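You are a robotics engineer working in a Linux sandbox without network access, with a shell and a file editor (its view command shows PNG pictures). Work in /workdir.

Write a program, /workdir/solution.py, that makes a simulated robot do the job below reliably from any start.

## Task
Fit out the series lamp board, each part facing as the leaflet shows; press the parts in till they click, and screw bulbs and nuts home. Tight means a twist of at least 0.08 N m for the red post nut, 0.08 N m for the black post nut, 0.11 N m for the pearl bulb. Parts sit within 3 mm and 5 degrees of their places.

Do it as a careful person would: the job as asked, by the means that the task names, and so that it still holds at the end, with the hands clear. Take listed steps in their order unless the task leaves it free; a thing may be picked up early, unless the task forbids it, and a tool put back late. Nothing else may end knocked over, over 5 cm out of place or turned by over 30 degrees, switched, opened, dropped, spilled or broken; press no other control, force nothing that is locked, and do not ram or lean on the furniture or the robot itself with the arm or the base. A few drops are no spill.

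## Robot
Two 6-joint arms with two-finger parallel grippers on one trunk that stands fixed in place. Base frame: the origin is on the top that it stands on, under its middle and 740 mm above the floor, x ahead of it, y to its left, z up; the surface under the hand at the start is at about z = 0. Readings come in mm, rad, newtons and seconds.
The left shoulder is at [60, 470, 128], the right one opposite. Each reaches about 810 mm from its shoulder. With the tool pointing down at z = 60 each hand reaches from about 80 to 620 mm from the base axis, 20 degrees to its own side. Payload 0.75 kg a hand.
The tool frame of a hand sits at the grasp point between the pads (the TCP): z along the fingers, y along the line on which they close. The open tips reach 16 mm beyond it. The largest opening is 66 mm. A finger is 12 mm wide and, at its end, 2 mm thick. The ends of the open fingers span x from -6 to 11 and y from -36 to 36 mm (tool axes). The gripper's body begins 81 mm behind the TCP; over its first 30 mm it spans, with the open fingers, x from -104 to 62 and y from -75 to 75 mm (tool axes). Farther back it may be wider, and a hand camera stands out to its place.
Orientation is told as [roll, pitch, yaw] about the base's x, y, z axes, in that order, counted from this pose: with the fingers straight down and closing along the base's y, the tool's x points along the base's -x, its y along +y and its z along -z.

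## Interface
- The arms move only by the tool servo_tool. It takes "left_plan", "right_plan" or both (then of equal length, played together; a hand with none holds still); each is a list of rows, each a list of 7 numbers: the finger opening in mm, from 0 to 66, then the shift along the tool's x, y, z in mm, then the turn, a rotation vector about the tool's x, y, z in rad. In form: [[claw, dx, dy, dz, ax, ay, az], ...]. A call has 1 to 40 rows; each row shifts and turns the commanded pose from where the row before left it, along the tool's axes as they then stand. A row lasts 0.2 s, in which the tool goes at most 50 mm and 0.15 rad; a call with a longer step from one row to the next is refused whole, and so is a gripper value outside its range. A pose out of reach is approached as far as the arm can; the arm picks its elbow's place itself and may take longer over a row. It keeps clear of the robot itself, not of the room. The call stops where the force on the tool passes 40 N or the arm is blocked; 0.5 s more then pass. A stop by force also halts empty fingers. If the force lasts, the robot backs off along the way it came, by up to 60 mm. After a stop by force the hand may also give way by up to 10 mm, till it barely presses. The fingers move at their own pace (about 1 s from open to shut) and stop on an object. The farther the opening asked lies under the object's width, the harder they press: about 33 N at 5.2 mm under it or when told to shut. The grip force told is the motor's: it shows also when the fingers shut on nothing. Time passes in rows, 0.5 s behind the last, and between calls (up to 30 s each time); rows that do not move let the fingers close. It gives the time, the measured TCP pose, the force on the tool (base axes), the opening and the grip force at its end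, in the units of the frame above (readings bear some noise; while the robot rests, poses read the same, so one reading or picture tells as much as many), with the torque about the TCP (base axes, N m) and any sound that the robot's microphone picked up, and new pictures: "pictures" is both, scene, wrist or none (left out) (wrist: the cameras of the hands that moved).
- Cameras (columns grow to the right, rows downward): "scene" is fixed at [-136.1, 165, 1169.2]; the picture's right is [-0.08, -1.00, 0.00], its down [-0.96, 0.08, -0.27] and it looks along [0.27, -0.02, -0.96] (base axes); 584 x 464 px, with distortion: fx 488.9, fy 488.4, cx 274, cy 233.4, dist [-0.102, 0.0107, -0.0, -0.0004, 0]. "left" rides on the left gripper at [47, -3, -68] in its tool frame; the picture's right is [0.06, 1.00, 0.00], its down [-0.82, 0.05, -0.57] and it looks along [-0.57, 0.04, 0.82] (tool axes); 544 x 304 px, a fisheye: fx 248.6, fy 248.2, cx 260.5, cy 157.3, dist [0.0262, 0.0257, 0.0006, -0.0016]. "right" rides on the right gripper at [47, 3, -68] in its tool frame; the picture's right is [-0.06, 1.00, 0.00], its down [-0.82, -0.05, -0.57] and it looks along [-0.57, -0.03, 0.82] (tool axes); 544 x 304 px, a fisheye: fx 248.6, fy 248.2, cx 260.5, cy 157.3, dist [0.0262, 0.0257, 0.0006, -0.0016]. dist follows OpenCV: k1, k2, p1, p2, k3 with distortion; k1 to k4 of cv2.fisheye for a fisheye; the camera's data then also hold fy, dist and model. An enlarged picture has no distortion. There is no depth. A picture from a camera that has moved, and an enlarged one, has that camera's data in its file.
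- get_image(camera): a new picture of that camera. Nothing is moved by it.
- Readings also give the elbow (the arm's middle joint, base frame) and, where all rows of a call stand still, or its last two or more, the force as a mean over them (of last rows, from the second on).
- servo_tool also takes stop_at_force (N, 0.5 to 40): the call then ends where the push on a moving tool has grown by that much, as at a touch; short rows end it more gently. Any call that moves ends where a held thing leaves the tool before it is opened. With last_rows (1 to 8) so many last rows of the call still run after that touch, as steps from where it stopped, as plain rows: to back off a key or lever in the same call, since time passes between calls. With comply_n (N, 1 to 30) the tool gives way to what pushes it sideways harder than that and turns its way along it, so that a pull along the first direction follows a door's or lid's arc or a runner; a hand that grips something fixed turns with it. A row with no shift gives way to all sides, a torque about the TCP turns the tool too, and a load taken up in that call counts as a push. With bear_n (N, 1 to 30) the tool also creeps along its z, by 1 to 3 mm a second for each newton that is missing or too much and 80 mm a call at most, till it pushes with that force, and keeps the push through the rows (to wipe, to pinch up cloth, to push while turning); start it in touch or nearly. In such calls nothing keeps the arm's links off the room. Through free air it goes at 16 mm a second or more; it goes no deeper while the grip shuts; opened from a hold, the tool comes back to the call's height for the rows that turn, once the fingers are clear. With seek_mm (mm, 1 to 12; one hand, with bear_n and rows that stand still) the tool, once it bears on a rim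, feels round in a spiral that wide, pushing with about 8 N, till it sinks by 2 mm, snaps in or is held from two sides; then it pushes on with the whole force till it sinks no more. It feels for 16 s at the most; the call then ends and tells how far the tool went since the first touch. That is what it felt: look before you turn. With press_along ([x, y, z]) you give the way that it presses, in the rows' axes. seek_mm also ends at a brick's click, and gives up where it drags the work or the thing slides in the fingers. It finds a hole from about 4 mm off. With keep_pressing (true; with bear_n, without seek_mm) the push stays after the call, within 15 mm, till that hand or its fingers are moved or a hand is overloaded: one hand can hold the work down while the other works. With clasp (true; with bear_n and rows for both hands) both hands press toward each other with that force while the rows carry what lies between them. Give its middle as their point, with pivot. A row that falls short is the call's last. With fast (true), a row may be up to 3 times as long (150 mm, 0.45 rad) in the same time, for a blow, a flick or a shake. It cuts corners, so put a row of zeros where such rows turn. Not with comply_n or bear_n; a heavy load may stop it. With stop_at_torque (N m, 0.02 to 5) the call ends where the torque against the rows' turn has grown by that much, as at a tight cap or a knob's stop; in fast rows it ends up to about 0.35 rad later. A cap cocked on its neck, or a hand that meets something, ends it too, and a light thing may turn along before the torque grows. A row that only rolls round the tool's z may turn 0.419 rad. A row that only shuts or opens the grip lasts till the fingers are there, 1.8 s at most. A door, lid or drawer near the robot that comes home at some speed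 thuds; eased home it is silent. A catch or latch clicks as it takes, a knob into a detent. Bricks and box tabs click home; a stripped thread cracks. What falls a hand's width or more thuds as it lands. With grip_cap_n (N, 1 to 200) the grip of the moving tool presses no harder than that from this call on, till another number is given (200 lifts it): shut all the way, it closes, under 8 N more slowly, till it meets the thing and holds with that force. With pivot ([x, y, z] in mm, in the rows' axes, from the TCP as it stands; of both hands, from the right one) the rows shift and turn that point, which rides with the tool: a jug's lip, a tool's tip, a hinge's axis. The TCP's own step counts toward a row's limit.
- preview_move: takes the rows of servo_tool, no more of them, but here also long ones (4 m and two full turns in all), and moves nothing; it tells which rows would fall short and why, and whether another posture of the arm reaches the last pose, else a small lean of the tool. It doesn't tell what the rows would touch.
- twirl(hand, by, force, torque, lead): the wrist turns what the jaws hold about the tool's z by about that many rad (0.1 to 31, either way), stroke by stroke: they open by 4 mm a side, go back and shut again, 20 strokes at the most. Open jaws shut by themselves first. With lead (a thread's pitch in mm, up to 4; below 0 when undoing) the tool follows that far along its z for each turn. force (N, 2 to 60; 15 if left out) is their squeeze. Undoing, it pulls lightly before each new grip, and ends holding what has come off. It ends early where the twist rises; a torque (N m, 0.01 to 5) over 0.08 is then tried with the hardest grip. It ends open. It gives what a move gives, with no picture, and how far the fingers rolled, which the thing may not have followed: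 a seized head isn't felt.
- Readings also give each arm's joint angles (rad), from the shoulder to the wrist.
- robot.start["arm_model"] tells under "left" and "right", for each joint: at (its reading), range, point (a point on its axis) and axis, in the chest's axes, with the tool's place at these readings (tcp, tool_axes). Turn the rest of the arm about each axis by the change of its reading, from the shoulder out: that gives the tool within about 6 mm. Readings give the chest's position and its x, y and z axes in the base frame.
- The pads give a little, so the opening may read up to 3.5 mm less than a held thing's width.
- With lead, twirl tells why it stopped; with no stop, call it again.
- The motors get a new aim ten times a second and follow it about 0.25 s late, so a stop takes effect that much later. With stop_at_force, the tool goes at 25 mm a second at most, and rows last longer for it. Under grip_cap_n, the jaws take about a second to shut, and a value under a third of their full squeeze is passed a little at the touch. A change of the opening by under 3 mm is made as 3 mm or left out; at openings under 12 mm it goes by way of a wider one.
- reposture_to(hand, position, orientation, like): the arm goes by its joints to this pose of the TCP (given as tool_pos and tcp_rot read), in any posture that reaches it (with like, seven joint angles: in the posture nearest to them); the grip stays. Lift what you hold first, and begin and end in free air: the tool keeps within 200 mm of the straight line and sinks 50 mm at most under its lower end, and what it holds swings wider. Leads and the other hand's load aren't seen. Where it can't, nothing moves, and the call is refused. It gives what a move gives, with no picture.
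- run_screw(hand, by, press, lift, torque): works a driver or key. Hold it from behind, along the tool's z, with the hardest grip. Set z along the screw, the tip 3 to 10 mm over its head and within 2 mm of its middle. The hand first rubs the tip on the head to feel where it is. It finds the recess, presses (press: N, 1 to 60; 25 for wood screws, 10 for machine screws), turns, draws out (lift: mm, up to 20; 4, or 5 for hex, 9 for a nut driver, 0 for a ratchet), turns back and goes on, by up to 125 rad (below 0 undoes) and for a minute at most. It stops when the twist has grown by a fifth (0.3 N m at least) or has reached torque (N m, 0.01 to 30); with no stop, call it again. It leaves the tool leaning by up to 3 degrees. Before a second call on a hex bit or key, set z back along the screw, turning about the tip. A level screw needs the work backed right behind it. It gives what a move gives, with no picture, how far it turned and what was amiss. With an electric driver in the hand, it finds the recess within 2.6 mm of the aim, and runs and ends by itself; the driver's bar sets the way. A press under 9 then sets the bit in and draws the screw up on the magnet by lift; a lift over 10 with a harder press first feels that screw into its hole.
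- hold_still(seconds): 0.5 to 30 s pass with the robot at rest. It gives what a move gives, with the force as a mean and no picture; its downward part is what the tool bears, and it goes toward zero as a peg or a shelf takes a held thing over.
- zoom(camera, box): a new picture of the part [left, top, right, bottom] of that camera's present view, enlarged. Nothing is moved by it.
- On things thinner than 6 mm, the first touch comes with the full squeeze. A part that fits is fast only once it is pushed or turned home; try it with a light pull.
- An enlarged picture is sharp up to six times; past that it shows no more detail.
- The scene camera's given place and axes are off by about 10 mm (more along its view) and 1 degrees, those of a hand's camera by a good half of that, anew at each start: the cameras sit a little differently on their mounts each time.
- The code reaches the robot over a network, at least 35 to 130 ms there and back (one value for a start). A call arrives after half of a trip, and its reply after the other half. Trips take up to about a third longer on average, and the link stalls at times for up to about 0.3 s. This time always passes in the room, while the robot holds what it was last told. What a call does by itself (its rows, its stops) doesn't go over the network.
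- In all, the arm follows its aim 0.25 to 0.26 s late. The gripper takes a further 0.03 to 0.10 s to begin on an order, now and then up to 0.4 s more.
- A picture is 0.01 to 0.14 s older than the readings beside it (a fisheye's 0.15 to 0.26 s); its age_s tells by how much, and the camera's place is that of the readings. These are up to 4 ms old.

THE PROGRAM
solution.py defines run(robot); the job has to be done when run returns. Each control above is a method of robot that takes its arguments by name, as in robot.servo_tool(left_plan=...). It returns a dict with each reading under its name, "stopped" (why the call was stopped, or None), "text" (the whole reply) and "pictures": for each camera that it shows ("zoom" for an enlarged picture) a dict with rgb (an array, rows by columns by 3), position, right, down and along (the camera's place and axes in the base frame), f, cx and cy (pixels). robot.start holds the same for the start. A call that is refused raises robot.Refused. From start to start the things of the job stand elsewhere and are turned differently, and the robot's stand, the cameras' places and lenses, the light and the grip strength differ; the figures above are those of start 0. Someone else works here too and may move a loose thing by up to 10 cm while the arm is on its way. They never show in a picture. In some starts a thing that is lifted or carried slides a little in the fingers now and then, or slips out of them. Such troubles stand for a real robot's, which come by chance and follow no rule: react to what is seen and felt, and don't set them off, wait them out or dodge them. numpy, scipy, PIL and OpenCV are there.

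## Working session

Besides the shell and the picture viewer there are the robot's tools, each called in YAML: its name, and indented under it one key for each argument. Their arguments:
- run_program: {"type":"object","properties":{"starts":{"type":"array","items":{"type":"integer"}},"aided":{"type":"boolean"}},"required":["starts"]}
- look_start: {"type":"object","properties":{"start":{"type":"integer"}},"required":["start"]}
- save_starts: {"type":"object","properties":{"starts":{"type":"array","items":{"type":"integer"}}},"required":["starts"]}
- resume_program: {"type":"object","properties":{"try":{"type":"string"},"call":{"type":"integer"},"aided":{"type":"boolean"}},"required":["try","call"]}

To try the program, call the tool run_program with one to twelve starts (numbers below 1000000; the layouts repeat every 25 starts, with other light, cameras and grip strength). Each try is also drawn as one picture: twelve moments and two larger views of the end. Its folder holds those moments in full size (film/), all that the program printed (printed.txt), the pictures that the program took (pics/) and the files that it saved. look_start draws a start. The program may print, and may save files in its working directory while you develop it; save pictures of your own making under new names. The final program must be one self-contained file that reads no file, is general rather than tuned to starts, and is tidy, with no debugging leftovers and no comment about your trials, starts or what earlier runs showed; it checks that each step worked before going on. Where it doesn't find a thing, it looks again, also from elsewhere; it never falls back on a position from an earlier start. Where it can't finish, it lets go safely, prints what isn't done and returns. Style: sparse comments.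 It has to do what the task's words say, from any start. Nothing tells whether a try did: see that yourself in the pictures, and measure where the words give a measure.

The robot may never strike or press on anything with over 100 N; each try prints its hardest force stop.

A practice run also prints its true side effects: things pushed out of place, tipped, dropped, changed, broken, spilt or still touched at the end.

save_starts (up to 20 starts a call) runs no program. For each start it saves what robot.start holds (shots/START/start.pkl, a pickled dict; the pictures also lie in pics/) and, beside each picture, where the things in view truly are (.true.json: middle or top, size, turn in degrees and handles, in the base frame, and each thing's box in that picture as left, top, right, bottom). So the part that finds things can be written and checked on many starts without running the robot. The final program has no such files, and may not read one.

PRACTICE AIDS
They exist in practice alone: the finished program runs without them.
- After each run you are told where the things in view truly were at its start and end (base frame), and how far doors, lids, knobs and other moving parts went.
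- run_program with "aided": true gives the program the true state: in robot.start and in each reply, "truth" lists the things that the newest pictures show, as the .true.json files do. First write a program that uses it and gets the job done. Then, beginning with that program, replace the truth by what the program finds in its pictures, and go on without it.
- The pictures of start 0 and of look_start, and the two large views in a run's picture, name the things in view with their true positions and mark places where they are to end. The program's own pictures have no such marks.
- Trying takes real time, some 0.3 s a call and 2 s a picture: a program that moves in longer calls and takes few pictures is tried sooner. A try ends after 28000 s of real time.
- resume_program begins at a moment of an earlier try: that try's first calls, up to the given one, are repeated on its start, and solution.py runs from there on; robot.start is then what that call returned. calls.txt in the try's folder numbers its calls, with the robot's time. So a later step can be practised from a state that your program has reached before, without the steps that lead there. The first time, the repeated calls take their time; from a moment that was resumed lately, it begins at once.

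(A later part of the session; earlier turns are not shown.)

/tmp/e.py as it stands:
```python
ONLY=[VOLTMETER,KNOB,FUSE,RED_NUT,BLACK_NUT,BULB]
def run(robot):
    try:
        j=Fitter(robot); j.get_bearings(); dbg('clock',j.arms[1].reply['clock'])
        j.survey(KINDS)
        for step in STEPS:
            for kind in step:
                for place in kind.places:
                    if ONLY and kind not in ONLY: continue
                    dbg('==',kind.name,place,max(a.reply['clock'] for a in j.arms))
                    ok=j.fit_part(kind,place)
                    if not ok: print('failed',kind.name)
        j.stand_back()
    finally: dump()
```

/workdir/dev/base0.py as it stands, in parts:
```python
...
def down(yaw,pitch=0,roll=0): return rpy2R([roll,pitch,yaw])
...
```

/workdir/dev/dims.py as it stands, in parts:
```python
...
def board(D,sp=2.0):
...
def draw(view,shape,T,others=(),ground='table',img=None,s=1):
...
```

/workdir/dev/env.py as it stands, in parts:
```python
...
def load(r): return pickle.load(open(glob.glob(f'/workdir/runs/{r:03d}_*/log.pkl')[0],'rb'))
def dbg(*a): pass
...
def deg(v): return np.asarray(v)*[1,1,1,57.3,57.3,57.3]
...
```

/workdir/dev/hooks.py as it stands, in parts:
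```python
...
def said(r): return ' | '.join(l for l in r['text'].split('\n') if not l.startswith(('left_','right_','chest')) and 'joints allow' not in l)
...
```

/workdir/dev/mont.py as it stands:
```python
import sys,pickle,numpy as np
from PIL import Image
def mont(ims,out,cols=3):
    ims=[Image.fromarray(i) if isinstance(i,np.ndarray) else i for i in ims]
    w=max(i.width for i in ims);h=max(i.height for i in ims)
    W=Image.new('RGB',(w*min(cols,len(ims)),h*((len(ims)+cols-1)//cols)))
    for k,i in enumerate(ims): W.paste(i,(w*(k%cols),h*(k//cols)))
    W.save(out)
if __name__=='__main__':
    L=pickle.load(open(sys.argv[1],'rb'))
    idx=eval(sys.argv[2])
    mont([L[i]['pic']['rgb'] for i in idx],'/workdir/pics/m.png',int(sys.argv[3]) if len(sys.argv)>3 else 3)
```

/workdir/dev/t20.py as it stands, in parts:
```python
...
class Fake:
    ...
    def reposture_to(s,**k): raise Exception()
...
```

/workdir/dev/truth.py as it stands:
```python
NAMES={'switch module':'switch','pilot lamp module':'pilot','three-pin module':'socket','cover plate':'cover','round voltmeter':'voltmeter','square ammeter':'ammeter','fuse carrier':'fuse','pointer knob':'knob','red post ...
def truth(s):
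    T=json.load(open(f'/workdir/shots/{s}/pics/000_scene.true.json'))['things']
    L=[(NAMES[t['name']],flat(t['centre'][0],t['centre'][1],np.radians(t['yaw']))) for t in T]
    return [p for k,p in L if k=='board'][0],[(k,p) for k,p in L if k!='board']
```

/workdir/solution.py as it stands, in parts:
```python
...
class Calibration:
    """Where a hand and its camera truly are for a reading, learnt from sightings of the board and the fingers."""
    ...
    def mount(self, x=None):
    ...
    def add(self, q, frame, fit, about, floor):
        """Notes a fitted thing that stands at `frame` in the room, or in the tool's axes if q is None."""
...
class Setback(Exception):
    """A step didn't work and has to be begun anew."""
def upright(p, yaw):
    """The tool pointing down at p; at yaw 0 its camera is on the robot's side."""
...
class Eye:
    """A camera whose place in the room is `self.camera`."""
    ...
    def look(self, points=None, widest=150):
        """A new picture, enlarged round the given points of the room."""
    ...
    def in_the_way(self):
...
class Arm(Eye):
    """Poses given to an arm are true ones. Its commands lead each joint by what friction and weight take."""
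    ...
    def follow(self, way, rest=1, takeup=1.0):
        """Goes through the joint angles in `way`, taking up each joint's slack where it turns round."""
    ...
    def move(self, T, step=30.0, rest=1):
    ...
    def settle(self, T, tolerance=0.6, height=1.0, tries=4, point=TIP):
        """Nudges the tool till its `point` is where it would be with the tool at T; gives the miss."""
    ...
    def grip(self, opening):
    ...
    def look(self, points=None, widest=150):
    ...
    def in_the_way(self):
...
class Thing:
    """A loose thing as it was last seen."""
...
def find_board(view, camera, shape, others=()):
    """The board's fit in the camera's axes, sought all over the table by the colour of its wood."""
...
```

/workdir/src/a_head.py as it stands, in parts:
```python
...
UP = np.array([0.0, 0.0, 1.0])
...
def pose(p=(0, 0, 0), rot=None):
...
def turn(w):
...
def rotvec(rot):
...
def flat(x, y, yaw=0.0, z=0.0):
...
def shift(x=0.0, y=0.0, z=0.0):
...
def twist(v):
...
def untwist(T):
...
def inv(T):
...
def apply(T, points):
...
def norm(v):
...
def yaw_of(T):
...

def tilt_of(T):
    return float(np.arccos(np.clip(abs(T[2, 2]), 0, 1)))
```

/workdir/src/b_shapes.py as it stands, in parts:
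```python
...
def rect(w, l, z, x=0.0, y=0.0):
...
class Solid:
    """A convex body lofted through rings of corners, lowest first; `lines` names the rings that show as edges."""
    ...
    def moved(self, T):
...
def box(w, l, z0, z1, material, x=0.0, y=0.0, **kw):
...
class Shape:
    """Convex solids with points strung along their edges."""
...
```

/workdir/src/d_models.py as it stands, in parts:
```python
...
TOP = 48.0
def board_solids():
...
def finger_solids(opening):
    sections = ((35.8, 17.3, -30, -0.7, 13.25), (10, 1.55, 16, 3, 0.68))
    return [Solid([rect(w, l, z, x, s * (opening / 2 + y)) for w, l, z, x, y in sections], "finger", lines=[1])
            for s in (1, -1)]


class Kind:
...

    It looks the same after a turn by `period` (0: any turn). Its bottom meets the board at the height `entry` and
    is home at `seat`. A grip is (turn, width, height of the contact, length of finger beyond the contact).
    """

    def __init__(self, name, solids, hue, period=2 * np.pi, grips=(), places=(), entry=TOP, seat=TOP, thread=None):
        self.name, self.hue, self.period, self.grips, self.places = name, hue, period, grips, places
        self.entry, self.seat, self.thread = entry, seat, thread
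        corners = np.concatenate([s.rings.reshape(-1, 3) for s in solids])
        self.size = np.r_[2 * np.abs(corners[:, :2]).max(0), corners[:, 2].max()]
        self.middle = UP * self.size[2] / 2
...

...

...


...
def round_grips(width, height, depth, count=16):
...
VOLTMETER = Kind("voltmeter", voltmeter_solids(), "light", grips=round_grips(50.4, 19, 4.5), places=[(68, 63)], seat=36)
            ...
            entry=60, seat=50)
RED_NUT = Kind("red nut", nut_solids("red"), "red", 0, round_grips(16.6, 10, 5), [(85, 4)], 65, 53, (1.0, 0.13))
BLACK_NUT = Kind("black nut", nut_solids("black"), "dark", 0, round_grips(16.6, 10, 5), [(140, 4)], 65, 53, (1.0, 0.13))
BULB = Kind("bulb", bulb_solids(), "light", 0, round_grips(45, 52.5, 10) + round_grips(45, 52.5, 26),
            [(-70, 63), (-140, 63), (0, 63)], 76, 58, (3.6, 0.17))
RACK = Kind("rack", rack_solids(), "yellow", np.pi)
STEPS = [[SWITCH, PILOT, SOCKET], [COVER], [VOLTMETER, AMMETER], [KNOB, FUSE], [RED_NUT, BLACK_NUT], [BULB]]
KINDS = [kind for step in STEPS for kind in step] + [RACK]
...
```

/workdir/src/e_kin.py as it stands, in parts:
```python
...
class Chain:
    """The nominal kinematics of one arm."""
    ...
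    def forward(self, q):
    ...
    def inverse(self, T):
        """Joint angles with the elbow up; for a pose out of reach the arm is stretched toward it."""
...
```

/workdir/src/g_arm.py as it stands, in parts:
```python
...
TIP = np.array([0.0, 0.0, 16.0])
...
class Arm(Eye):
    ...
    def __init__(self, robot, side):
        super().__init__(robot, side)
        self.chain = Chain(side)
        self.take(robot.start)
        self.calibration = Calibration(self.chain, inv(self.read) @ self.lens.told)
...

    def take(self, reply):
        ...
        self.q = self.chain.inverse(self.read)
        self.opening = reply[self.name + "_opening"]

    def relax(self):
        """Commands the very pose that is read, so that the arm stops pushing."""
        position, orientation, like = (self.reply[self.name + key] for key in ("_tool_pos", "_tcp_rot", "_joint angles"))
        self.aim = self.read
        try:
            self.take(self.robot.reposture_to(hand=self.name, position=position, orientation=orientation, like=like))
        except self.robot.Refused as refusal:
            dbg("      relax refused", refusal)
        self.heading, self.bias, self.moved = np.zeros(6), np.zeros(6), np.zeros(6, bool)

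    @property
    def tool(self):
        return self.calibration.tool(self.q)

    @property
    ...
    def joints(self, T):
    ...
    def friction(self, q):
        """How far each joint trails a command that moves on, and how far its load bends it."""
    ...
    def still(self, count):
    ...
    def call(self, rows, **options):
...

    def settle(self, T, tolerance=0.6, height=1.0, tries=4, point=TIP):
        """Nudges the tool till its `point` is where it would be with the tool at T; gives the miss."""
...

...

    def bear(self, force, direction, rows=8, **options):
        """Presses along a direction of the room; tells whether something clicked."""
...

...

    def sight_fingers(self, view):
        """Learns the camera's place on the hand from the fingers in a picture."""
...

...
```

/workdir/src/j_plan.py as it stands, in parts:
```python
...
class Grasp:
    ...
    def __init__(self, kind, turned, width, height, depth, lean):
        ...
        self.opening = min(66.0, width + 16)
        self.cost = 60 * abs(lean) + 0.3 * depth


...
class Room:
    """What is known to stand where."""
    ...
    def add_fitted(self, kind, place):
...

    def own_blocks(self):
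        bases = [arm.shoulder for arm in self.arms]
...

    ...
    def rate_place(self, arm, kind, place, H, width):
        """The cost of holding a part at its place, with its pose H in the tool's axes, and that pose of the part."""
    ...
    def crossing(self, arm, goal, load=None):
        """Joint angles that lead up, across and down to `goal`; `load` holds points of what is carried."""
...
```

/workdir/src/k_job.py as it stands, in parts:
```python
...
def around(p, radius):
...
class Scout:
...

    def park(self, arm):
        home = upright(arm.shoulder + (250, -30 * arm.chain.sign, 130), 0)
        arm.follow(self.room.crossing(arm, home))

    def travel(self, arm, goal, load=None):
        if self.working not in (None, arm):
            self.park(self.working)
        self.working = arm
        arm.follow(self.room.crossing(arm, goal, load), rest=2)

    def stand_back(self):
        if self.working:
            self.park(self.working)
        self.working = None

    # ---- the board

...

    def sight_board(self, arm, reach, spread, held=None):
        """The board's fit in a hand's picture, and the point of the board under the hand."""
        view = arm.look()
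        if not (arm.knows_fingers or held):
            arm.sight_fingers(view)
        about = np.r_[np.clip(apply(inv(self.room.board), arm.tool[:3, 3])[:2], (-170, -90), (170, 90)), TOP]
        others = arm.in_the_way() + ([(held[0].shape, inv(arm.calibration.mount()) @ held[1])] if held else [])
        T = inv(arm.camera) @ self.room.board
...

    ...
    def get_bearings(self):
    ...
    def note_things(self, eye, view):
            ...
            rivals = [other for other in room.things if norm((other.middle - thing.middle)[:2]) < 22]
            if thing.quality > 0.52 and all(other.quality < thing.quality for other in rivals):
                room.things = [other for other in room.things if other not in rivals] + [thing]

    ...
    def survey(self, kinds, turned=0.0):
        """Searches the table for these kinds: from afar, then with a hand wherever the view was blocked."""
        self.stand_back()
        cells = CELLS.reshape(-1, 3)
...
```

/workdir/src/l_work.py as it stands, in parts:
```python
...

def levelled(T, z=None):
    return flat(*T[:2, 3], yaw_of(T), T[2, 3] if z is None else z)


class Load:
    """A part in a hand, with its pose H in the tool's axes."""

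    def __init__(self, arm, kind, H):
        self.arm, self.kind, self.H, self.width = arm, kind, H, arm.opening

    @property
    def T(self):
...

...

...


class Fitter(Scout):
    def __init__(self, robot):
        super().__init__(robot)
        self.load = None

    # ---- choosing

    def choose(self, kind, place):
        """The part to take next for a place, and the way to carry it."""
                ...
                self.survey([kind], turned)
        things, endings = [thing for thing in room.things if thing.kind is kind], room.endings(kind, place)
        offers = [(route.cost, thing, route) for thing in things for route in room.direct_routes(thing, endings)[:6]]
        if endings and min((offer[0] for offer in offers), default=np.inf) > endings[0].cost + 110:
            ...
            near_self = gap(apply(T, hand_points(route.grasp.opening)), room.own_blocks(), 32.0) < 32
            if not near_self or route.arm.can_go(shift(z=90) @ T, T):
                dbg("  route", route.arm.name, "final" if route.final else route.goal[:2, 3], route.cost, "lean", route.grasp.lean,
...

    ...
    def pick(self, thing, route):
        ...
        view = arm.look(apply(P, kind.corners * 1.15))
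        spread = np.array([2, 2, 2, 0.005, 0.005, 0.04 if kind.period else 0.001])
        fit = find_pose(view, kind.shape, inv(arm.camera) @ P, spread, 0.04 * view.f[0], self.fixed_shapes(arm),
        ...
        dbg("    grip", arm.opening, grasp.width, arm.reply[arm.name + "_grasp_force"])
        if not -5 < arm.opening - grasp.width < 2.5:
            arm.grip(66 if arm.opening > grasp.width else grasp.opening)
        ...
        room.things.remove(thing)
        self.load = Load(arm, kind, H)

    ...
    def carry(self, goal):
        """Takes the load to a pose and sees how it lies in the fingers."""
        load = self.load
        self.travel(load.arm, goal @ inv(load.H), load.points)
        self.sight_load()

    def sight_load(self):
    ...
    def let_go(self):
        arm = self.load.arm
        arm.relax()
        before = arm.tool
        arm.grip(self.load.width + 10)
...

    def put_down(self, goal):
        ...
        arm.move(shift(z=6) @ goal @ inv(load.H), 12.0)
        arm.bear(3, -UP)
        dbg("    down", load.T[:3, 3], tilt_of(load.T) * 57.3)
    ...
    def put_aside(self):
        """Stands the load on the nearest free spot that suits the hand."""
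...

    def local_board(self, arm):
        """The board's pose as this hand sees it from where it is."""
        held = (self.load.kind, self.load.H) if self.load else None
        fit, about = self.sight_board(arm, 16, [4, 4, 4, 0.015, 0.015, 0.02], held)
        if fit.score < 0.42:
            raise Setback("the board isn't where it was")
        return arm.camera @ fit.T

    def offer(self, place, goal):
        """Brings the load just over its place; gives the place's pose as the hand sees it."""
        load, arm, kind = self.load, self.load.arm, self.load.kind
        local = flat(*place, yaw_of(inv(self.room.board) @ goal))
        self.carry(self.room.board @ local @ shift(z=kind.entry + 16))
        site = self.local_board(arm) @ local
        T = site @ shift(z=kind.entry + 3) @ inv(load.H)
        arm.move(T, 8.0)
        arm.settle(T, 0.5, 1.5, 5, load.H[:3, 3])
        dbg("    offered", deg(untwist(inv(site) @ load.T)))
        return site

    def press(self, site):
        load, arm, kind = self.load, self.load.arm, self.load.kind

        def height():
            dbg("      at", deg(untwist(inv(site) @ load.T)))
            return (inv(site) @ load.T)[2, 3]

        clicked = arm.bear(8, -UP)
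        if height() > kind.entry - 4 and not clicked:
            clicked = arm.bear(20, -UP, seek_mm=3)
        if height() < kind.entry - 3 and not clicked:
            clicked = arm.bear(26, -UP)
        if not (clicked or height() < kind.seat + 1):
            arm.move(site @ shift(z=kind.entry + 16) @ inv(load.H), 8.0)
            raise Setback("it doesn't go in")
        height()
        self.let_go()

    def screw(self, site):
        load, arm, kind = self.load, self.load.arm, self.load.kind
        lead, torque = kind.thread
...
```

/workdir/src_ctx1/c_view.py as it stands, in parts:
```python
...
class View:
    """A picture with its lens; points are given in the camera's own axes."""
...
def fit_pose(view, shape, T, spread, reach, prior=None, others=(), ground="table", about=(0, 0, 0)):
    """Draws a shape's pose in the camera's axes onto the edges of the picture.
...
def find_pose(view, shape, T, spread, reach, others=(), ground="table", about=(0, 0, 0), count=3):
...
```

View /workdir/pics/m.png

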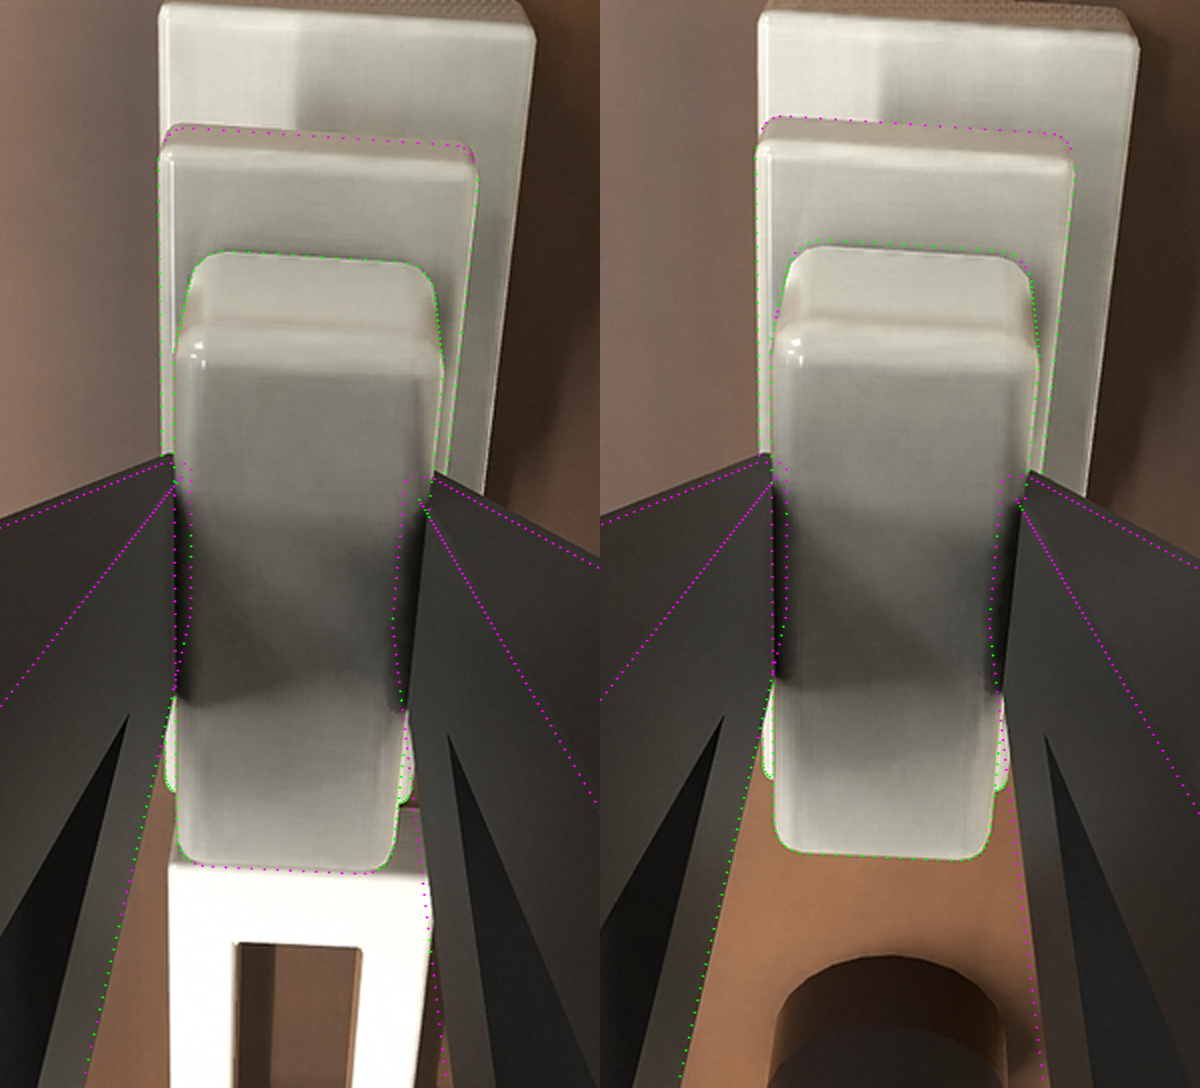

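```bash
cd /workdir
python3 - <<'EOF'
def sub(f,a,b,n=1):
    s=open(f).read(); assert s.count(a)>=1,(f,a); open(f,'w').write(s.replace(a,b))
f='src/d_models.py'
sub(f,'''    return [Solid([rect(w, l, z, x, s * (opening / 2 + y)) for w, l, z, x, y in sections], "finger", lines=[1])
            for s in (1, -1)]''','''    fingers = [Solid([rect(w, l, z, x, s * (opening / 2 + y)) for w, l, z, x, y in sections], "finger", lines=[1])
               for s in (1, -1)]
    return fingers + [box(137, 145, -34, -30, "finger", -51.5, s * (opening / 2 + 77.5), lines=[], uprights=False)
                      for s in (1, -1)]''')
sub(f,'''    is home at `seat`. A grip is (turn, width, height of the contact, length of finger beyond the contact).''',
'''    is home at `seat`. A grip is (turn, width, height of the contact, length of finger beyond the contact); a thread
    is (pitch, turns from end to end, twist that counts as tight in N m).''')
sub(f,"65, 53, (1.0, 0.13))","65, 53, (1.0, 6, 0.08))")
sub(f,'''round_grips(45, 52.5, 10) + round_grips(45, 52.5, 26),
            [(-70, 63), (-140, 63), (0, 63)], 76, 58, (3.6, 0.17))''','''round_grips(44, 52.5, 14) + round_grips(44, 52.5, 26),
            [(-70, 63), (-140, 63), (0, 63)], 76, 56.5, (3.6, 2.5, 0.11))''')
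f='src/j_plan.py'
sub(f,"60 * abs(lean) + 0.3 * depth","60 * abs(lean) + 1.2 * max(depth - 14, 0)")
f='src/g_arm.py'
sub(f,'''        self.chain = Chain(side)
        self.take''','''        self.chain, self.clicked = Chain(side), False
        self.take''')
sub(f,'''        self.opening = reply[self.name + "_opening"]

    def relax(self):
        """Commands the very pose that is read, so that the arm stops pushing."""
        position, orientation, like = (self.reply[self.name + key] for key in ("_tool_pos", "_tcp_rot", "_joint angles"))
        self.aim = self.read
        try:
            self.take(self.robot.reposture_to(hand=self.name, position=position, orientation=orientation, like=like))
        except self.robot.Refused as refusal:
            dbg("      relax refused", refusal)
        self.heading, self.bias, self.moved = np.zeros(6), np.zeros(6), np.zeros(6, bool)
''','''        self.opening = reply[self.name + "_opening"]
        self.clicked |= any(sound in str(reply.get("heard")) for sound in ("snap", "click"))
        dbg_heard(reply)

    def rest_at(self, aim):
        self.aim, self.heading, self.bias, self.moved = aim, np.zeros(6), np.zeros(6), np.zeros(6, bool)

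    def relax(self):
        """Commands the very pose that is read, so that the arm stops pushing."""
        position, orientation, like = (self.reply[self.name + key] for key in ("_tool_pos", "_tcp_rot", "_joint angles"))
        self.rest_at(self.read)
        try:
            self.take(self.robot.reposture_to(hand=self.name, position=position, orientation=orientation, like=like))
        except self.robot.Refused as refusal:
            dbg("      relax refused", refusal)
''')
sub(f,"> 0.012\n","> askance\n")
sub(f,"tries=4, point=TIP):","tries=4, point=TIP, askance=0.018):")
s=open(f).read()
a=s.index("    def bear(self"); b=s.index("    def sight_fingers")
s=s[:a]+'''    def bear(self, force, rows=8, **options):
        """Presses straight down."""
        self.aim = None
        reply = self.call(self.still(rows), bear_n=force, press_along=(-self.tool[2, :3]).tolist(), **options)
        dbg("      bear", force, reply[self.name + "_force"], said(reply))

    @property
    def roll(self):
        """The last joint's angle, clockwise as the hand looks."""
        return self.chain.sign * self.q[5]

    def spin(self, angle, step=0.41, T=None, lead=0.0, rest=0, **options):
        """Rolls the hand on a thread of pitch `lead`; with T, it first floats there amid the joints' slack."""
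        rows, n = [], int(abs(angle) / step) + 1
        if T is not None:
            q = np.r_[self.joints(T)[:5], self.chain.inverse(self.aim)[5]]
            goal = self.chain.forward(q - self.friction(q)[1])
            rows = self.rows(self.aim, [goal])
            self.rest_at(goal)
        roll = np.array([0, 0, lead / (2 * np.pi), 0, 0, 1]) * angle
        reply = self.call(rows + [[self.claw] + (roll / n).tolist()] * n + self.still(rest), **options)
        self.rest_at(self.read if reply["stopped"] else self.aim @ twist(roll))
        return reply

'''+s[b:]
open(f,'w').write(s)
f='src/k_job.py'
sub(f,'''    def travel(self, arm, goal, load=None):
        if self.working not in (None, arm):
            self.park(self.working)
        self.working = arm
        arm.follow''','''    def make_way(self, arm):
        if self.working not in (None, arm):
            self.park(self.working)
        self.working = arm

    def travel(self, arm, goal, load=None):
        self.make_way(arm)
        arm.follow''')
sub(f,'''
    def stand_back(self):
        if self.working:
            self.park(self.working)
        self.working = None
''','')
sub(f,"self.stand_back()","self.make_way(None)")
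EOF
cat > /tmp/t.py <<'EOF'
exec(open('/workdir/dev/env.py').read())
L=load(14); NK={k.name:k for k in KINDS}
for i,e in enumerate(L):
    if e['tag']=='board':
        v=View(e['pic']); o=[(Shape(finger_solids(e['op']),0.7),inv(e['mount']))]; S=board_solids()
        h=L[i-1]
        if h['tag']=='held':
            o.append((NK[h['kind']].shape,h['T']))
            for n,p in h['fitted']: S+=[s.moved(flat(*p,0,NK[n].seat)) for s in NK[n].shape.solids]
        sh=Shape(S,2.0)
        f=fit_pose(v,sh,e['T'],np.array([4,4,4,.015,.015,.02]),4,None,o)
        g=[find_pose(v,sh,e['T']@shift(*d),np.array([4,4,4,.015,.015,.02]),16,o).score for d in ((28,0),(-28,0),(0,30),(70,0),(-55,0))]
        print(i,round(f.score,2),f.count,'wrong:',np.round(g,2))
EOF
python3 /tmp/t.py
```

```text
2 0.8 1215 wrong: [0.33 0.3  0.26 0.45 0.4 ]
3 0.8 1386 wrong: [0.34 0.34 0.2  0.44 0.42]
4 0.81 1167 wrong: [0.43 0.42 0.22 0.55 0.38]
5 0.81 1475 wrong: [0.51 0.46 0.27 0.35 0.29]
7 0.69 998 wrong: [0.33 0.4  0.2  0.25 0.39]
8 0.7 1247 wrong: [0.22 0.24 0.11 0.29 0.36]
9 0.67 922 wrong: [0.36 0.4  0.18 0.32 0.37]
10 0.62 1470 wrong: [0.6  0.6  0.26 0.3  0.35]
25 0.69 500 wrong: [0.25 0.32 0.15 0.29 0.19]
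31 0.68 1013 wrong: [0.28 0.35 0.16 0.23 0.39]
37 0.76 614 wrong: [0.34 0.3  0.19 0.45 0.29]
43 0.78 698 wrong: [0.33 0.3  0.17 0.43 0.28]
49 0.74 703 wrong: [0.3  0.28 0.13 0.34 0.26]
55 0.59 611 wrong: [0.25 0.3  0.18 0.24 0.26]
61 0.59 605 wrong: [0.26 0.32 0.17 0.27 0.28]
67 0.59 593 wrong: [0.28 0.28 0.17 0.27 0.28]
73 0.6 592 wrong: [0.26 0.27 0.16 0.27 0.26]
79 0.61 587 wrong: [0.26 0.29 0.17 0.27 0.27]
85 0.59 596 wrong: [0.27 0.28 0.17 0.27 0.27]
91 0.8 736 wrong: [0.33 0.31 0.16 0.39 0.29]
101 0.76 641 wrong: [0.47 0.4  0.22 0.45 0.33]
111 0.81 599 wrong: [0.34 0.33 0.17 0.3  0.26]
```

```bash
cd /workdir && cat > /tmp/t.py <<'EOF'
exec(open('/workdir/dev/env.py').read())
L=load(14); NK={k.name:k for k in KINDS}; ims=[]
for i,e in enumerate(L):
    if e['tag']=='after':
        v=View(e['pic']); k=NK[e['kind']]; o=[(Shape(finger_solids(e['op']),0.7),inv(e['mount']))]
        T=inv(e['cam'])@e['P']
        f=find_pose(v,k.shape,T,np.array([3,3,4,.01,.01,.08 if k.period else .001]),0.06*v.f[0],o,'wood',about=k.middle)
        print(i,k.name,round(f.score,2),f.count,deg(untwist(inv(T)@f.T))); ims.append(cv2.resize(draw(v,k.shape,f.T,o),(400,400)))
mont(ims,'pics/m.png',4)
# voltmeter yaw against the board in later wide pictures
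for i in (31,49,55):
    e=L[i]; v=View(e['pic']); o=[(Shape(finger_solids(e['op']),0.7),inv(e['mount']))]
    T=e['T']@flat(68,63,0,36); f=find_pose(v,VOLTMETER.shape,T,np.array([1,1,2,.005,.005,.08]),6,o,'wood',about=VOLTMETER.middle); print(i,round(f.score,2),f.count,deg(untwist(inv(T)@f.T)))
EOF
python3 /tmp/t.py
```

```text
26 voltmeter 0.66 665 [ 0.07 -0.5   2.74  0.04  0.1   2.54]
32 knob 0.58 273 [-0.13 -0.13 -0.52  0.32  0.17  0.79]
38 fuse carrier 0.56 265 [-0.29 -0.91  1.96 -0.43  0.29  0.04]
44 fuse carrier 0.55 290 [-0.47 -0.23  1.53 -0.06  0.36  0.02]
50 red nut 0.47 282 [-0.01  0.29  7.49  0.18 -0.17 -0.  ]
92 bulb 0.66 123 [ 0.7   0.01  6.83  0.15 -0.03  0.  ]
102 bulb 0.44 136 [-2.75  0.13  5.6   0.07  2.82  0.  ]
112 bulb 0.61 132 [-0.35 -2.12  7.19 -1.09 -0.03 -0.  ]
31 0.68 484 [-0.71 -0.29  2.67  0.03 -0.15  2.44]
49 0.78 489 [-0.11 -0.6   1.48  0.1  -0.09  2.18]
55 0.64 323 [-0.31 -0.23  1.15  0.09  0.05  4.06]
```

```bash
cd /workdir && python3 - <<'EOF'
def sub(f,a,b,n=1):
    s=open(f).read(); assert s.count(a)>=1,(f,a); open(f,'w').write(s.replace(a,b))
f='src/k_job.py'
sub(f,"        self.working = None\n\n    # ---- getting","        self.working = self.load = None\n\n    # ---- getting")
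sub(f,'''    def park(self, arm):
        home = upright(arm.shoulder + (250, -30 * arm.chain.sign, 130), 0)
        arm.follow(self.room.crossing(arm, home))
''','''    def cross(self, arm, goal, rest):
        carried = self.load.points if self.load and self.load.arm is arm else None
        arm.follow(self.room.crossing(arm, goal, carried), rest)

    def park(self, arm):
        self.cross(arm, upright(arm.shoulder + (250, -30 * arm.chain.sign, 130), 0), 1)
''')
sub(f,'''    def travel(self, arm, goal, load=None):
        self.make_way(arm)
        arm.follow(self.room.crossing(arm, goal, load), rest=2)
''','''    def travel(self, arm, goal):
        self.make_way(arm)
        self.cross(arm, goal, 2)
''')
sub(f,'''    def sight_board(self, arm, reach, spread, held=None):
        """The board's fit in a hand's picture, and the point of the board under the hand."""
        view = arm.look()
        if not (arm.knows_fingers or held):''','''    def follow_board(self):
        """Looks from afar where the board has got to."""
        self.make_way(None)
        room, camera = self.room, self.scene.camera
        view = self.scene.look(around(room.board[:3, 3], 330))
        fit = find_board(view, camera, room.shape)
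        seen = camera @ fit.T
        fit = fit_pose(view, room.shape, fit.T, np.array([30, 30, 0.5, 0.002, 0.002, 0.08]), 6,
                       inv(camera) @ levelled(seen, 0.0), about=(0, 0, TOP))
        dbg("    board anew", fit.score, deg(untwist(inv(room.board) @ camera @ fit.T)))
        if fit.score > 0.35:
            room.board = levelled(camera @ fit.T, 0.0)

    def sight_board(self, arm, reach, spread):
        """The board's fit in a hand's picture, and the point of the board under the hand."""
        view, load = arm.look(), self.load
        if not (arm.knows_fingers or load):''')
sub(f,"([(held[0].shape, inv(arm.calibration.mount()) @ held[1])] if held else [])","([(load.kind.shape, inv(arm.camera) @ load.T)] if load else [])")
sub(f,'''            if thing.quality > 0.52 and all''','''            if thing.quality > 0.52 and room.is_table(thing.middle) and all''')
sub('src/a_head.py','''def tilt_of(T):''','''def levelled(T, z=None):
    return flat(*T[:2, 3], yaw_of(T), T[2, 3] if z is None else z)


def tilt_of(T):''')
sub('src/j_plan.py','''    def own_blocks(self):''','''    def is_table(self, p):
        """Whether a point lies over the open table."""
        x, y, _ = (np.inf,) * 3 if self.leaflet is None else apply(inv(self.leaflet), p)
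        return x < -22 or abs(y) > 215

    def own_blocks(self):''')
f='src/l_work.py'
s=open(f).read()
s=s.replace('''def levelled(T, z=None):
    return flat(*T[:2, 3], yaw_of(T), T[2, 3] if z is None else z)


''','')
s=s.replace('''    """A part in a hand, with its pose H in the tool's axes."""

    def __init__(self, arm, kind, H):
        self.arm, self.kind, self.H, self.width = arm, kind, H, arm.opening
''','''    """A part in a hand, with its pose H in the tool's axes."""

    def __init__(self, arm, kind, grasp, H):
        self.arm, self.kind, self.grasp, self.H = arm, kind, grasp, H
        self.width, self.offers = arm.opening, 0
''')
s=s.replace('''class Fitter(Scout):
    def __init__(self, robot):
        super().__init__(robot)
        self.load = None

''','''class Fitter(Scout):
    """Picks the parts up and fits them to the board."""

''')
s=s.replace('''        things, endings = [thing for thing in room.things if thing.kind is kind], room.endings(kind, place)
''','''        left = sum((kind, spot) not in room.fitted for spot in kind.places)
        things = sorted((thing for thing in room.things if thing.kind is kind), key=lambda thing: -thing.quality)[:left]
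        endings = room.endings(kind, place)
''')
s=s.replace('''            if not near_self or route''','''            self.make_way(route.arm)
            if not near_self or route''')
s=s.replace("np.array([2, 2, 2, 0.005","np.array([2, 2, 3, 0.005")
s=s.replace("-5 < arm.opening - grasp.width < 2.5","-6 < arm.opening - grasp.width < 2.5")
s=s.replace("Load(arm, kind, H)","Load(arm, kind, grasp, H)")
s=s.replace("goal @ inv(load.H), load.points)","goal @ inv(load.H))")
s=s.replace('''        arm.relax()
        before = arm.tool''','''        if arm.aim is None:
            arm.relax()
        before = arm.tool''')
s=s.replace("arm.bear(3, -UP)","arm.bear(3)")
a=s.index("    def local_board")
s=s[:a]+'''    def local_board(self, arm):
        """The board's pose as this hand sees it from where it is."""
        room = self.room
        fit, about = self.sight_board(arm, 16, [4, 4, 4, 0.015, 0.015, 0.02])
        if fit.score < (0.5 if self.load.offers == 1 else 0.33):
            self.follow_board()
            raise Setback("the board isn't where it was")
        seen = arm.camera @ fit.T
        drift = untwist(inv(room.board @ pose(about)) @ seen @ pose(about))
        if norm(drift[:2]) > 2.5 or abs(drift[5]) > 0.012:
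            room.board = room.board @ pose(about) @ flat(*drift[[0, 1, 5]]) @ pose(-about)
        return seen

    def offer(self, place):
        """Brings the load just over its place; gives the place's pose as the hand sees it."""
        load, arm, kind = self.load, self.load.arm, self.load.kind
        load.offers += 1
        cost, goal = self.room.rate_place(arm, kind, place, inv(load.grasp.T), load.grasp.width)
        if cost == np.inf:
            raise Setback("this grasp doesn't suit its place any more")
        local = flat(*place, yaw_of(inv(self.room.board) @ goal))
        self.carry(self.room.board @ local @ shift(z=kind.entry + 18))
        site = self.local_board(arm) @ local
        T = site @ shift(z=kind.entry + kind.hover) @ inv(load.H)
        arm.move(T, 8.0)
        arm.settle(T, 0.5, 1.5, 5, load.H[:3, 3], min(0.018, 1.2 / kind.size[0]))
        dbg("    offered", deg(untwist(inv(site) @ load.T)))
        return site

    def height_at(self, site):
        dbg("      at", deg(untwist(inv(site) @ self.load.T)))
        return (inv(site) @ self.load.T)[2, 3]

    def back_off(self, site, why):
        load = self.load
        load.arm.move(shift(z=load.kind.entry + 18 - self.height_at(site)) @ load.arm.tool, 8.0)
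        raise Setback(why)

    def sink(self, site, force):
        """Lets the load down into its place, feeling round where it stands on the rim."""
        arm, kind = self.load.arm, self.load.kind
        arm.clicked = False
        arm.bear(force)
        if self.height_at(site) > kind.entry - 4 and not arm.clicked:
            arm.bear(2 * force, seek_mm=3)
            if self.height_at(site) > kind.entry - 3 and not arm.clicked:
                self.back_off(site, "it doesn't go in")

    def press(self, site):
        load, arm, kind = self.load, self.load.arm, self.load.kind
        self.sink(site, 8)
        if kind.round and not arm.clicked:
            arm.relax()
            self.sight_load()
            askew = yaw_of(inv(site) @ load.T)
            dbg("      askew", askew * 57.3)
            if abs(askew) > 0.02:
                arm.spin(askew, rest=1)
        for force in (24, 30):
            if not arm.clicked:
                arm.bear(force)
        self.height_at(site)
        if not arm.clicked:
            self.back_off(site, "it doesn't click")

    def screw(self, site):
        """Turns the load home in strokes, slowly toward the end of its thread."""
        load, arm, kind = self.load, self.load.arm, self.load.kind
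        pitch, turns, tight = kind.thread
        self.sink(site, 5)
        arm.relax()
        bottom, T, trim = self.height_at(site), arm.tool, np.zeros(3)
        left, stalls = 2 * np.pi * turns, 0
        while left > -4 * np.pi and stalls < 4:
            start, quick = arm.roll, left > 1.9
            angle = min(2.85 - start, left - 1.5 if quick else 3.0)
            halted = False
            if angle > 0.3:
                reply = arm.spin(angle, 0.41 if quick else 0.1, shift(*trim) @ T, pitch, stop_at_torque=1.25 * tight)
                halted = bool(reply["stopped"])
                rolled = arm.roll - start
                left, bottom = left - rolled, max(bottom - pitch * rolled / (2 * np.pi), kind.seat)
                T = shift(z=-pitch * rolled / (2 * np.pi)) @ T
                dbg("      turned", rolled, "left", left, (T - arm.tool)[:3, 3], arm.opening, said(reply))
                if load.lost:
                    raise Setback("it has slipped out")
            stalls += halted
            if halted and arm.roll < 2.7 and (left < 1.0 or stalls > 2) and self.snug(tight):
                return
            if halted or arm.roll > 2.5:
                T = site @ shift(z=bottom) @ load.grasp.T
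                T[:3, :3] = T[:3, :3] @ turn((0, 0, rotvec(inv(T) @ arm.tool)[2]))
                arm.grip(load.grasp.width + 9)
                arm.spin(-2.85 - arm.roll, T=shift(*trim) @ T)
                for _ in range(3):
                    miss = (T - arm.tool)[:3, 3]
                    trim += 0.6 * miss
                    dbg("      back", miss)
                    if norm(miss) < 3:
                        break
                    arm.spin(0.0, T=shift(*(trim + miss)) @ T, rest=2)
                arm.grip(0)
        raise Setback("it doesn't get tight")

    def snug(self, tight):
        """Gives the load a last bit of a turn; tells whether it resists as a tight one does."""
        arm, twists = self.load.arm, []
        while len(twists) < 5 and np.mean(twists[-2:] or [0]) < tight + 0.11 and max(twists or [0]) < 0.3:
            twists.append(arm.spin(0.04, rest=3)[arm.name + "_ft_torque"][2])
        dbg("      snug", twists)
        return np.mean(twists[-2:]) > tight + 0.04

    def fit_part(self, kind, place):
        for _ in range(8):
            try:
                if self.load and self.load.lost:
                    self.load = None
                if self.load and (self.load.offers >= 3 or self.load.kind is not kind):
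                    self.put_aside()
                if self.load is None:
                    thing, route = self.choose(kind, place)
                    self.pick(thing, route)
                    if not route.final:
                        self.put_down(route.goal)
                        continue
                arm, site = self.load.arm, self.offer(place)
                (self.screw if kind.thread else self.press)(site)
                self.let_go()
                self.room.add_fitted(kind, place)
                self.inspect(arm, kind, site)
                return True
            except (Setback, self.robot.Refused) as setback:
                dbg("  SETBACK", setback)
        return False

    def inspect(self, arm, kind, site):
        P = site @ shift(z=kind.seat)
        view = arm.look(apply(P, kind.corners * 1.6))
        T = inv(arm.camera) @ P
        fit = find_pose(view, kind.shape, T, np.array([3, 3, 4, 0.01, 0.01, 0.08 if kind.period else 0.001]),
                        0.06 * view.f[0], arm.in_the_way(), "wood", kind.middle)
        n = keep("after", view, kind=kind.name, cam=arm.camera, P=P, op=arm.opening, mount=arm.calibration.mount())
        dbg("    after", n, fit.score, deg(untwist(inv(T) @ fit.T)))

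'''
open(f,'w').write(s)
f='src/d_models.py'
sub(f,"        self.entry, self.seat, self.thread = entry, seat, thread\n","        self.entry, self.seat, self.thread = entry, seat, thread\n        self.hover = 6.0 if hue == \"teal\" else 3.0\n")
EOF
cat > dev/hooks.py <<'EOF'

import pickle as _pk, time as _tm, io as _io, base64 as _b64, zlib as _zl
LOG=[]; _OUT=[]; TRACK=[]; _T0=_tm.time(); CHECK={}
def dbg(*a):
    if isinstance(a[0],str) and a[0].strip()=='crossing' and a[3]>=16: return
    with np.printoptions(suppress=True,precision=2,linewidth=200): _OUT.append(' '.join(f'{v:.2f}' if isinstance(v,float) else str(v) for v in a))
def dbg_heard(r):
    if r.get('heard'): dbg('      HEARD',r['heard'],r['clock'])
def deg(v): return np.asarray(v)*[1,1,1,57.3,57.3,57.3]
def said(r): return ' | '.join(l for l in r['text'].split('\n') if not l.startswith(('left_','right_','chest','truth')) and 'joints allow' not in l)[:220]
def track(a,start,way,heading,rest,n):
    TRACK.append(dict(side=a.name,start=start,prev=way[-2] if len(way)>1 else start,goal=way[-1],aim=a.chain.inverse(a.aim),q=a.q,heading=heading,rest=rest,n=n,miss=(a.tool-a.calibration.tool(way[-1]))[:3,3],claw=a.claw))
_vi=View.__init__
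def _vi2(self,pic): _vi(self,pic); self.pic=pic
View.__init__=_vi2
def keep(tag,view,**kw): LOG.append(dict(tag=tag,pic=view.pic,**kw)); return len(LOG)-1
class Counter:
    def __init__(s,r,n=0): s._r=r; s.n=n; s.start=r.start; s.Refused=r.Refused; s.clock=0; s.wait=0
    def __getattr__(s,k):
        f=getattr(s._r,k)
        def g(**kw):
            s.n+=1; t=_tm.time()
            try: r=f(**kw)
            finally: s.wait+=_tm.time()-t
            s.clock=r.get('clock',s.clock); return r
        return g
def state_of(j):
    def lens(v): return {k:(np.zeros(x.shape,np.uint8) if k=='rgb' else x) for k,x in v.pic.items()}
    arms=[dict(side=a.name,lens=lens(a.lens),x=a.calibration.x,mount=a.calibration.told_mount,reply={k:v for k,v in a.reply.items() if k not in('pictures','truth')},
        **{k:getattr(a,k) for k in ('claw','aim','heading','bias','moved','q','read','opening')}) for a in j.arms]
    r=j.room
    return dict(arms=arms,scene=lens(j.scene.lens),camera=j.scene.camera,board=r.board,leaflet=r.leaflet,things=[(t.kind.name,t.T,t.quality) for t in r.things],
        fitted=[(k.name,p) for k,p in r.fitted],working=j.working and j.working.name,n=j.robot.n)
def checkpoint(j,tag):
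    if j.load is None: CHECK[j.robot.n]=_zl.compress(_pk.dumps(state_of(j)))
    dbg('==',tag,'call',j.robot.n,'clock',j.robot.clock)
def revive(robot,blob):
    d=_pk.loads(_zl.decompress(_b64.b64decode(blob))); NK={k.name:k for k in KINDS}; robot=Counter(robot,d['n'])
    j=Fitter.__new__(Fitter); j.robot=robot; j.load=None; j.arms=[]
    j.scene=Eye.__new__(Eye); j.scene.robot,j.scene.name,j.scene.lens,j.scene.camera=robot,'scene',View(d['scene']),d['camera']
    for e in d['arms']:
        a=Arm.__new__(Arm); a.robot,a.name,a.lens=robot,e['side'],View(e['lens']); a.chain=Chain(a.name); a.calibration=Calibration(a.chain,e['mount']); a.calibration.x=e['x']
        a.knows_fingers,a.clicked=True,False
        for k in ('claw','aim','heading','bias','moved','q','read','opening','reply'): setattr(a,k,e[k])
        j.arms.append(a)
    r=j.room=Room(j.arms); r.board,r.leaflet=d['board'],d['leaflet']; r.things=[Thing(NK[k],T,q) for k,T,q in d['things']]
    for k,p in d['fitted']: r.add_fitted(NK[k],p)
    j.working=next((a for a in j.arms if a.name==d['working']),None)
    return j
def dump(robot=None):
    _pk.dump(LOG,open('log.pkl','wb')); _pk.dump(TRACK,open('track.pkl','wb')); _pk.dump(CHECK,open('check.pkl','wb')); open('dbg.txt','w').write('\n'.join(_OUT)+'\n')
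    print('real',round(_tm.time()-_T0),'in calls',robot and round(robot.wait))
EOF
cat > dev/e11.py <<'EOF'
ONLY=None
BLOB=None
def run(robot):
    j=None
    try:
        if BLOB: j=revive(robot,BLOB)
        else:
            j=Fitter(Counter(robot)); j.get_bearings(); checkpoint(j,'survey')
            j.survey(KINDS)
        for step in STEPS:
            for kind in step:
                for place in kind.places:
                    if ONLY and kind not in ONLY or (kind,place) in j.room.fitted: continue
                    checkpoint(j,f'{kind.name} {place}')
                    if not j.fit_part(kind,place): print('failed',kind.name)
        j.make_way(None)
    finally: dump(j and j.robot)
EOF
cat > res.sh <<'EOF'
#!/bin/bash
# ./res.sh RUNDIR CALL [ONLY-list]  -> solution.py resuming from that checkpoint
python3 - "$@" <<'PY'
import sys,pickle,base64
s=open('dev/e11.py').read()
s=s.replace('BLOB=None','BLOB='+repr(base64.b64encode(pickle.load(open(f'runs/{sys.argv[1]}/check.pkl','rb'))[int(sys.argv[2])]).decode()))
if len(sys.argv)>3: s=s.replace('ONLY=None','ONLY='+sys.argv[3])
open('/tmp/e.py','w').write(s)
PY
./mk.sh /tmp/e.py
EOF
chmod +x res.sh; echo "def dbg_heard(r): pass" >> dev/env.py; ./mk.sh dev/e11.py
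cat > dev/lint.py <<'EOF'
import ast,builtins,sys
src=open(sys.argv[1] if len(sys.argv)>1 else '/workdir/solution.py').read(); t=ast.parse(src)
defined=set(dir(builtins)); attrs=set(); used=set(); usedattr=set()
for n in ast.walk(t):
    if isinstance(n,(ast.FunctionDef,ast.ClassDef)): defined.add(n.name); attrs.add(n.name)
    elif isinstance(n,ast.arg): defined.add(n.arg)
    elif isinstance(n,ast.alias): defined.add((n.asname or n.name).split('.')[0])
    elif isinstance(n,ast.ExceptHandler) and n.name: defined.add(n.name)
    elif isinstance(n,ast.Name): (defined if isinstance(n.ctx,ast.Store) else used).add(n.id)
    elif isinstance(n,ast.Attribute):
        if isinstance(n.ctx,ast.Store): attrs.add(n.attr)
        else: usedattr.add((n.attr,ast.unparse(n.value)))
print('undefined',used-defined)
print('unknown attrs',{f'{v}.{a}' for a,v in usedattr if a not in attrs and v.split('.')[-1] in ('self','arm','room','load','kind','grasp','thing','route','view','fit','eye')})
print('unused',{n.name for n in ast.walk(t) if isinstance(n,ast.FunctionDef) and not n.name.startswith('__')}-used-{a for a,_ in usedattr})
EOF
python3 dev/lint.py
```

```text
1959 solution.py
undefined set()
unknown attrs {'self.PRIOR'}
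unused {'wrap', 'run'}
```

run_program:
  starts: [1]

```text
start 1: the program ran to its end; ended at 2262 s after 1062 calls; force stops 1, the hardest at 45 N; side effects: sl bulb0 is still touched; picture: runs/020_start1/film.png
truly, at the start (base frame, mm): series lamp board middle [325.0, 42.0, 38.0], turned -90.0 degrees; switch module middle [300.0, 389.0, 14.0], turned -89.0 degrees; switch module middle [276.0, 297.0, 14.0], turned 89.0 degrees; switch module middle [183.0, 358.0, 14.0], turned -112.0 degrees; pilot lamp module middle [82.0, 334.0, 13.0], turned -86.0 degrees; three-pin module middle [127.0, 231.0, 12.0], turned -60.0 degrees; cover plate middle [522.0, 293.0, 5.0], turned 8.0 degrees; round voltmeter middle [130.0, -43.0, 13.0], turned 179.0 degrees; square ammeter middle [244.0, -268.0, 13.0], turned -112.0 degrees; fuse carrier middle [477.0, 127.0, 15.0], turned 148.0 degrees; fuse carrier middle [355.0, 324.0, 15.0], turned -112.0 degrees; pointer knob middle [101.0, -109.0, 9.0], turned -142.0 degrees; red post nut middle [48.0, -308.0, 9.0], turned 87.0 degrees; black post nut middle [225.0, -391.0, 9.0], turned -167.0 degrees; pearl bulb middle [251.0, -454.0, 38.0], turned -163.0 degrees; pearl bulb middle [319.0, -219.0, 38.0], turned -65.0 degrees
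truly, at the end (base frame, mm): series lamp board middle [325.0, 41.0, 38.0], turned -91.0 degrees; switch module middle [265.0, 177.0, 51.0], turned -91.0 degrees; switch module middle [264.0, 149.0, 51.0], turned -91.0 degrees; switch module middle [264.0, 121.0, 51.0], turned -91.0 degrees; pilot lamp module middle [264.0, 93.0, 50.0], turned -91.0 degrees; three-pin module middle [263.0, 54.0, 49.0], turned -91.0 degrees; cover plate middle [264.0, 110.0, 53.0], turned -91.0 degrees; round voltmeter middle [122.0, -46.0, 13.0], turned 179.0 degrees; square ammeter middle [386.0, -98.0, 49.0], turned -91.0 degrees; fuse carrier middle [330.0, 101.0, 66.0], turned 90.0 degrees; fuse carrier middle [330.0, 176.0, 66.0], turned -91.0 degrees; pointer knob middle [329.0, 21.0, 57.0], turned -91.0 degrees; red post nut middle [328.0, -44.0, 62.0], turned -100.0 degrees; black post nut middle [327.0, -99.0, 62.0], turned -64.0 degrees; pearl bulb middle [313.0, -500.0, 237.0], turned -174.0 degrees; pearl bulb middle [319.0, -219.0, 38.0], turned -65.0 degrees
failed voltmeter
failed bulb
failed bulb
failed bulb
real 2616 in calls 2439
```

```bash
cd /workdir && grep -n "==\|SETBACK\|HALT\|HEARD" runs/020*/dbg.txt | cut -c1-170
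```

```text
16:== survey call 27 clock 77.30
42:      HALT clock: 135.8 | left hand out of reach, approached as far as the arm can: row 17 (row 17: joint 5 at its end (1 is at the shoulder); short by 9.0 mm and 0.05
46:== switch module (-135, -62) call 57 clock 151.10
58:      HEARD snap 181.50
63:== switch module (-107, -62) call 78 clock 185.50
75:      HEARD snap 209.10
80:== switch module (-79, -62) call 95 clock 213.30
93:      HEARD snap 240.70
98:== pilot lamp module (-51, -62) call 116 clock 244.90
111:      HEARD snap 271.90
116:== three-pin module (-12, -62) call 134 clock 276.10
134:  SETBACK it doesn't click
147:  SETBACK it doesn't click
154:      HEARD snap 363.50
160:== cover plate (-68, -62) call 179 clock 367.60
172:      HEARD snap 405.10
178:== voltmeter (68, 63) call 202 clock 408.70
187:      HALT clock: 455.2 | left hand out of reach, approached as far as the arm can: row 17 (row 17: joint 5 at its end (1 is at the shoulder); short by 9.0 mm and 0.0
203:  SETBACK it is nowhere to be seen
227:  SETBACK it is nowhere to be seen
251:  SETBACK it is nowhere to be seen
274:  SETBACK it is nowhere to be seen
298:  SETBACK it is nowhere to be seen
322:  SETBACK it is nowhere to be seen
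346:  SETBACK it is nowhere to be seen
369:  SETBACK it is nowhere to be seen
370:== ammeter (138, 63) call 665 clock 1498.60
382:      HEARD snap 1533.10
388:== knob (20, 4) call 686 clock 1536.50
400:      HEARD snap 1570.50
406:== fuse carrier (-135, 4) call 707 clock 1573.80
421:  SETBACK it doesn't go in
431:  SETBACK it doesn't go in
441:  SETBACK it doesn't go in
460:      HEARD snap 1719.80
465:== fuse carrier (-60, 4) call 771 clock 1723.60
479:      HEARD snap 1765.90
484:== red nut (85, 4) call 795 clock 1769.90
523:== black nut (140, 4) call 851 clock 1904.80
558:== bulb (-70, 63) call 910 clock 2031.90
565:  SETBACK the fingers didn't close on it squarely
572:  SETBACK the fingers didn't close on it squarely
579:  SETBACK the fingers didn't close on it squarely
586:  SETBACK the fingers didn't close on it squarely
593:  SETBACK the fingers didn't close on it squarely
600:  SETBACK the fingers didn't close on it squarely
607:  SETBACK the fingers didn't close on it squarely
614:  SETBACK the fingers didn't close on it squarely
615:== bulb (-140, 63) call 988 clock 2141.40
622:  SETBACK the fingers didn't close on it squarely
629:  SETBACK the fingers didn't close on it squarely
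636:  SETBACK the fingers didn't close on it squarely
643:  SETBACK the fingers didn't close on it squarely
648:  SETBACK it isn't where it was
655:  SETBACK it has slid in the fingers
656:  SETBACK this grasp doesn't suit its place any more
657:  SETBACK this grasp doesn't suit its place any more
658:== bulb (0, 63) call 1046 clock 2231.00
659:  SETBACK this grasp doesn't suit its place any more
661:  SETBACK it has slid in the fingers
663:  SETBACK it has slid in the fingers
665:  SETBACK it has slid in the fingers
667:  SETBACK it has slid in the fingers
669:  SETBACK it has slid in the fingers
671:  SETBACK it has slid in the fingers
673:  SETBACK it has slid in the fingers
```

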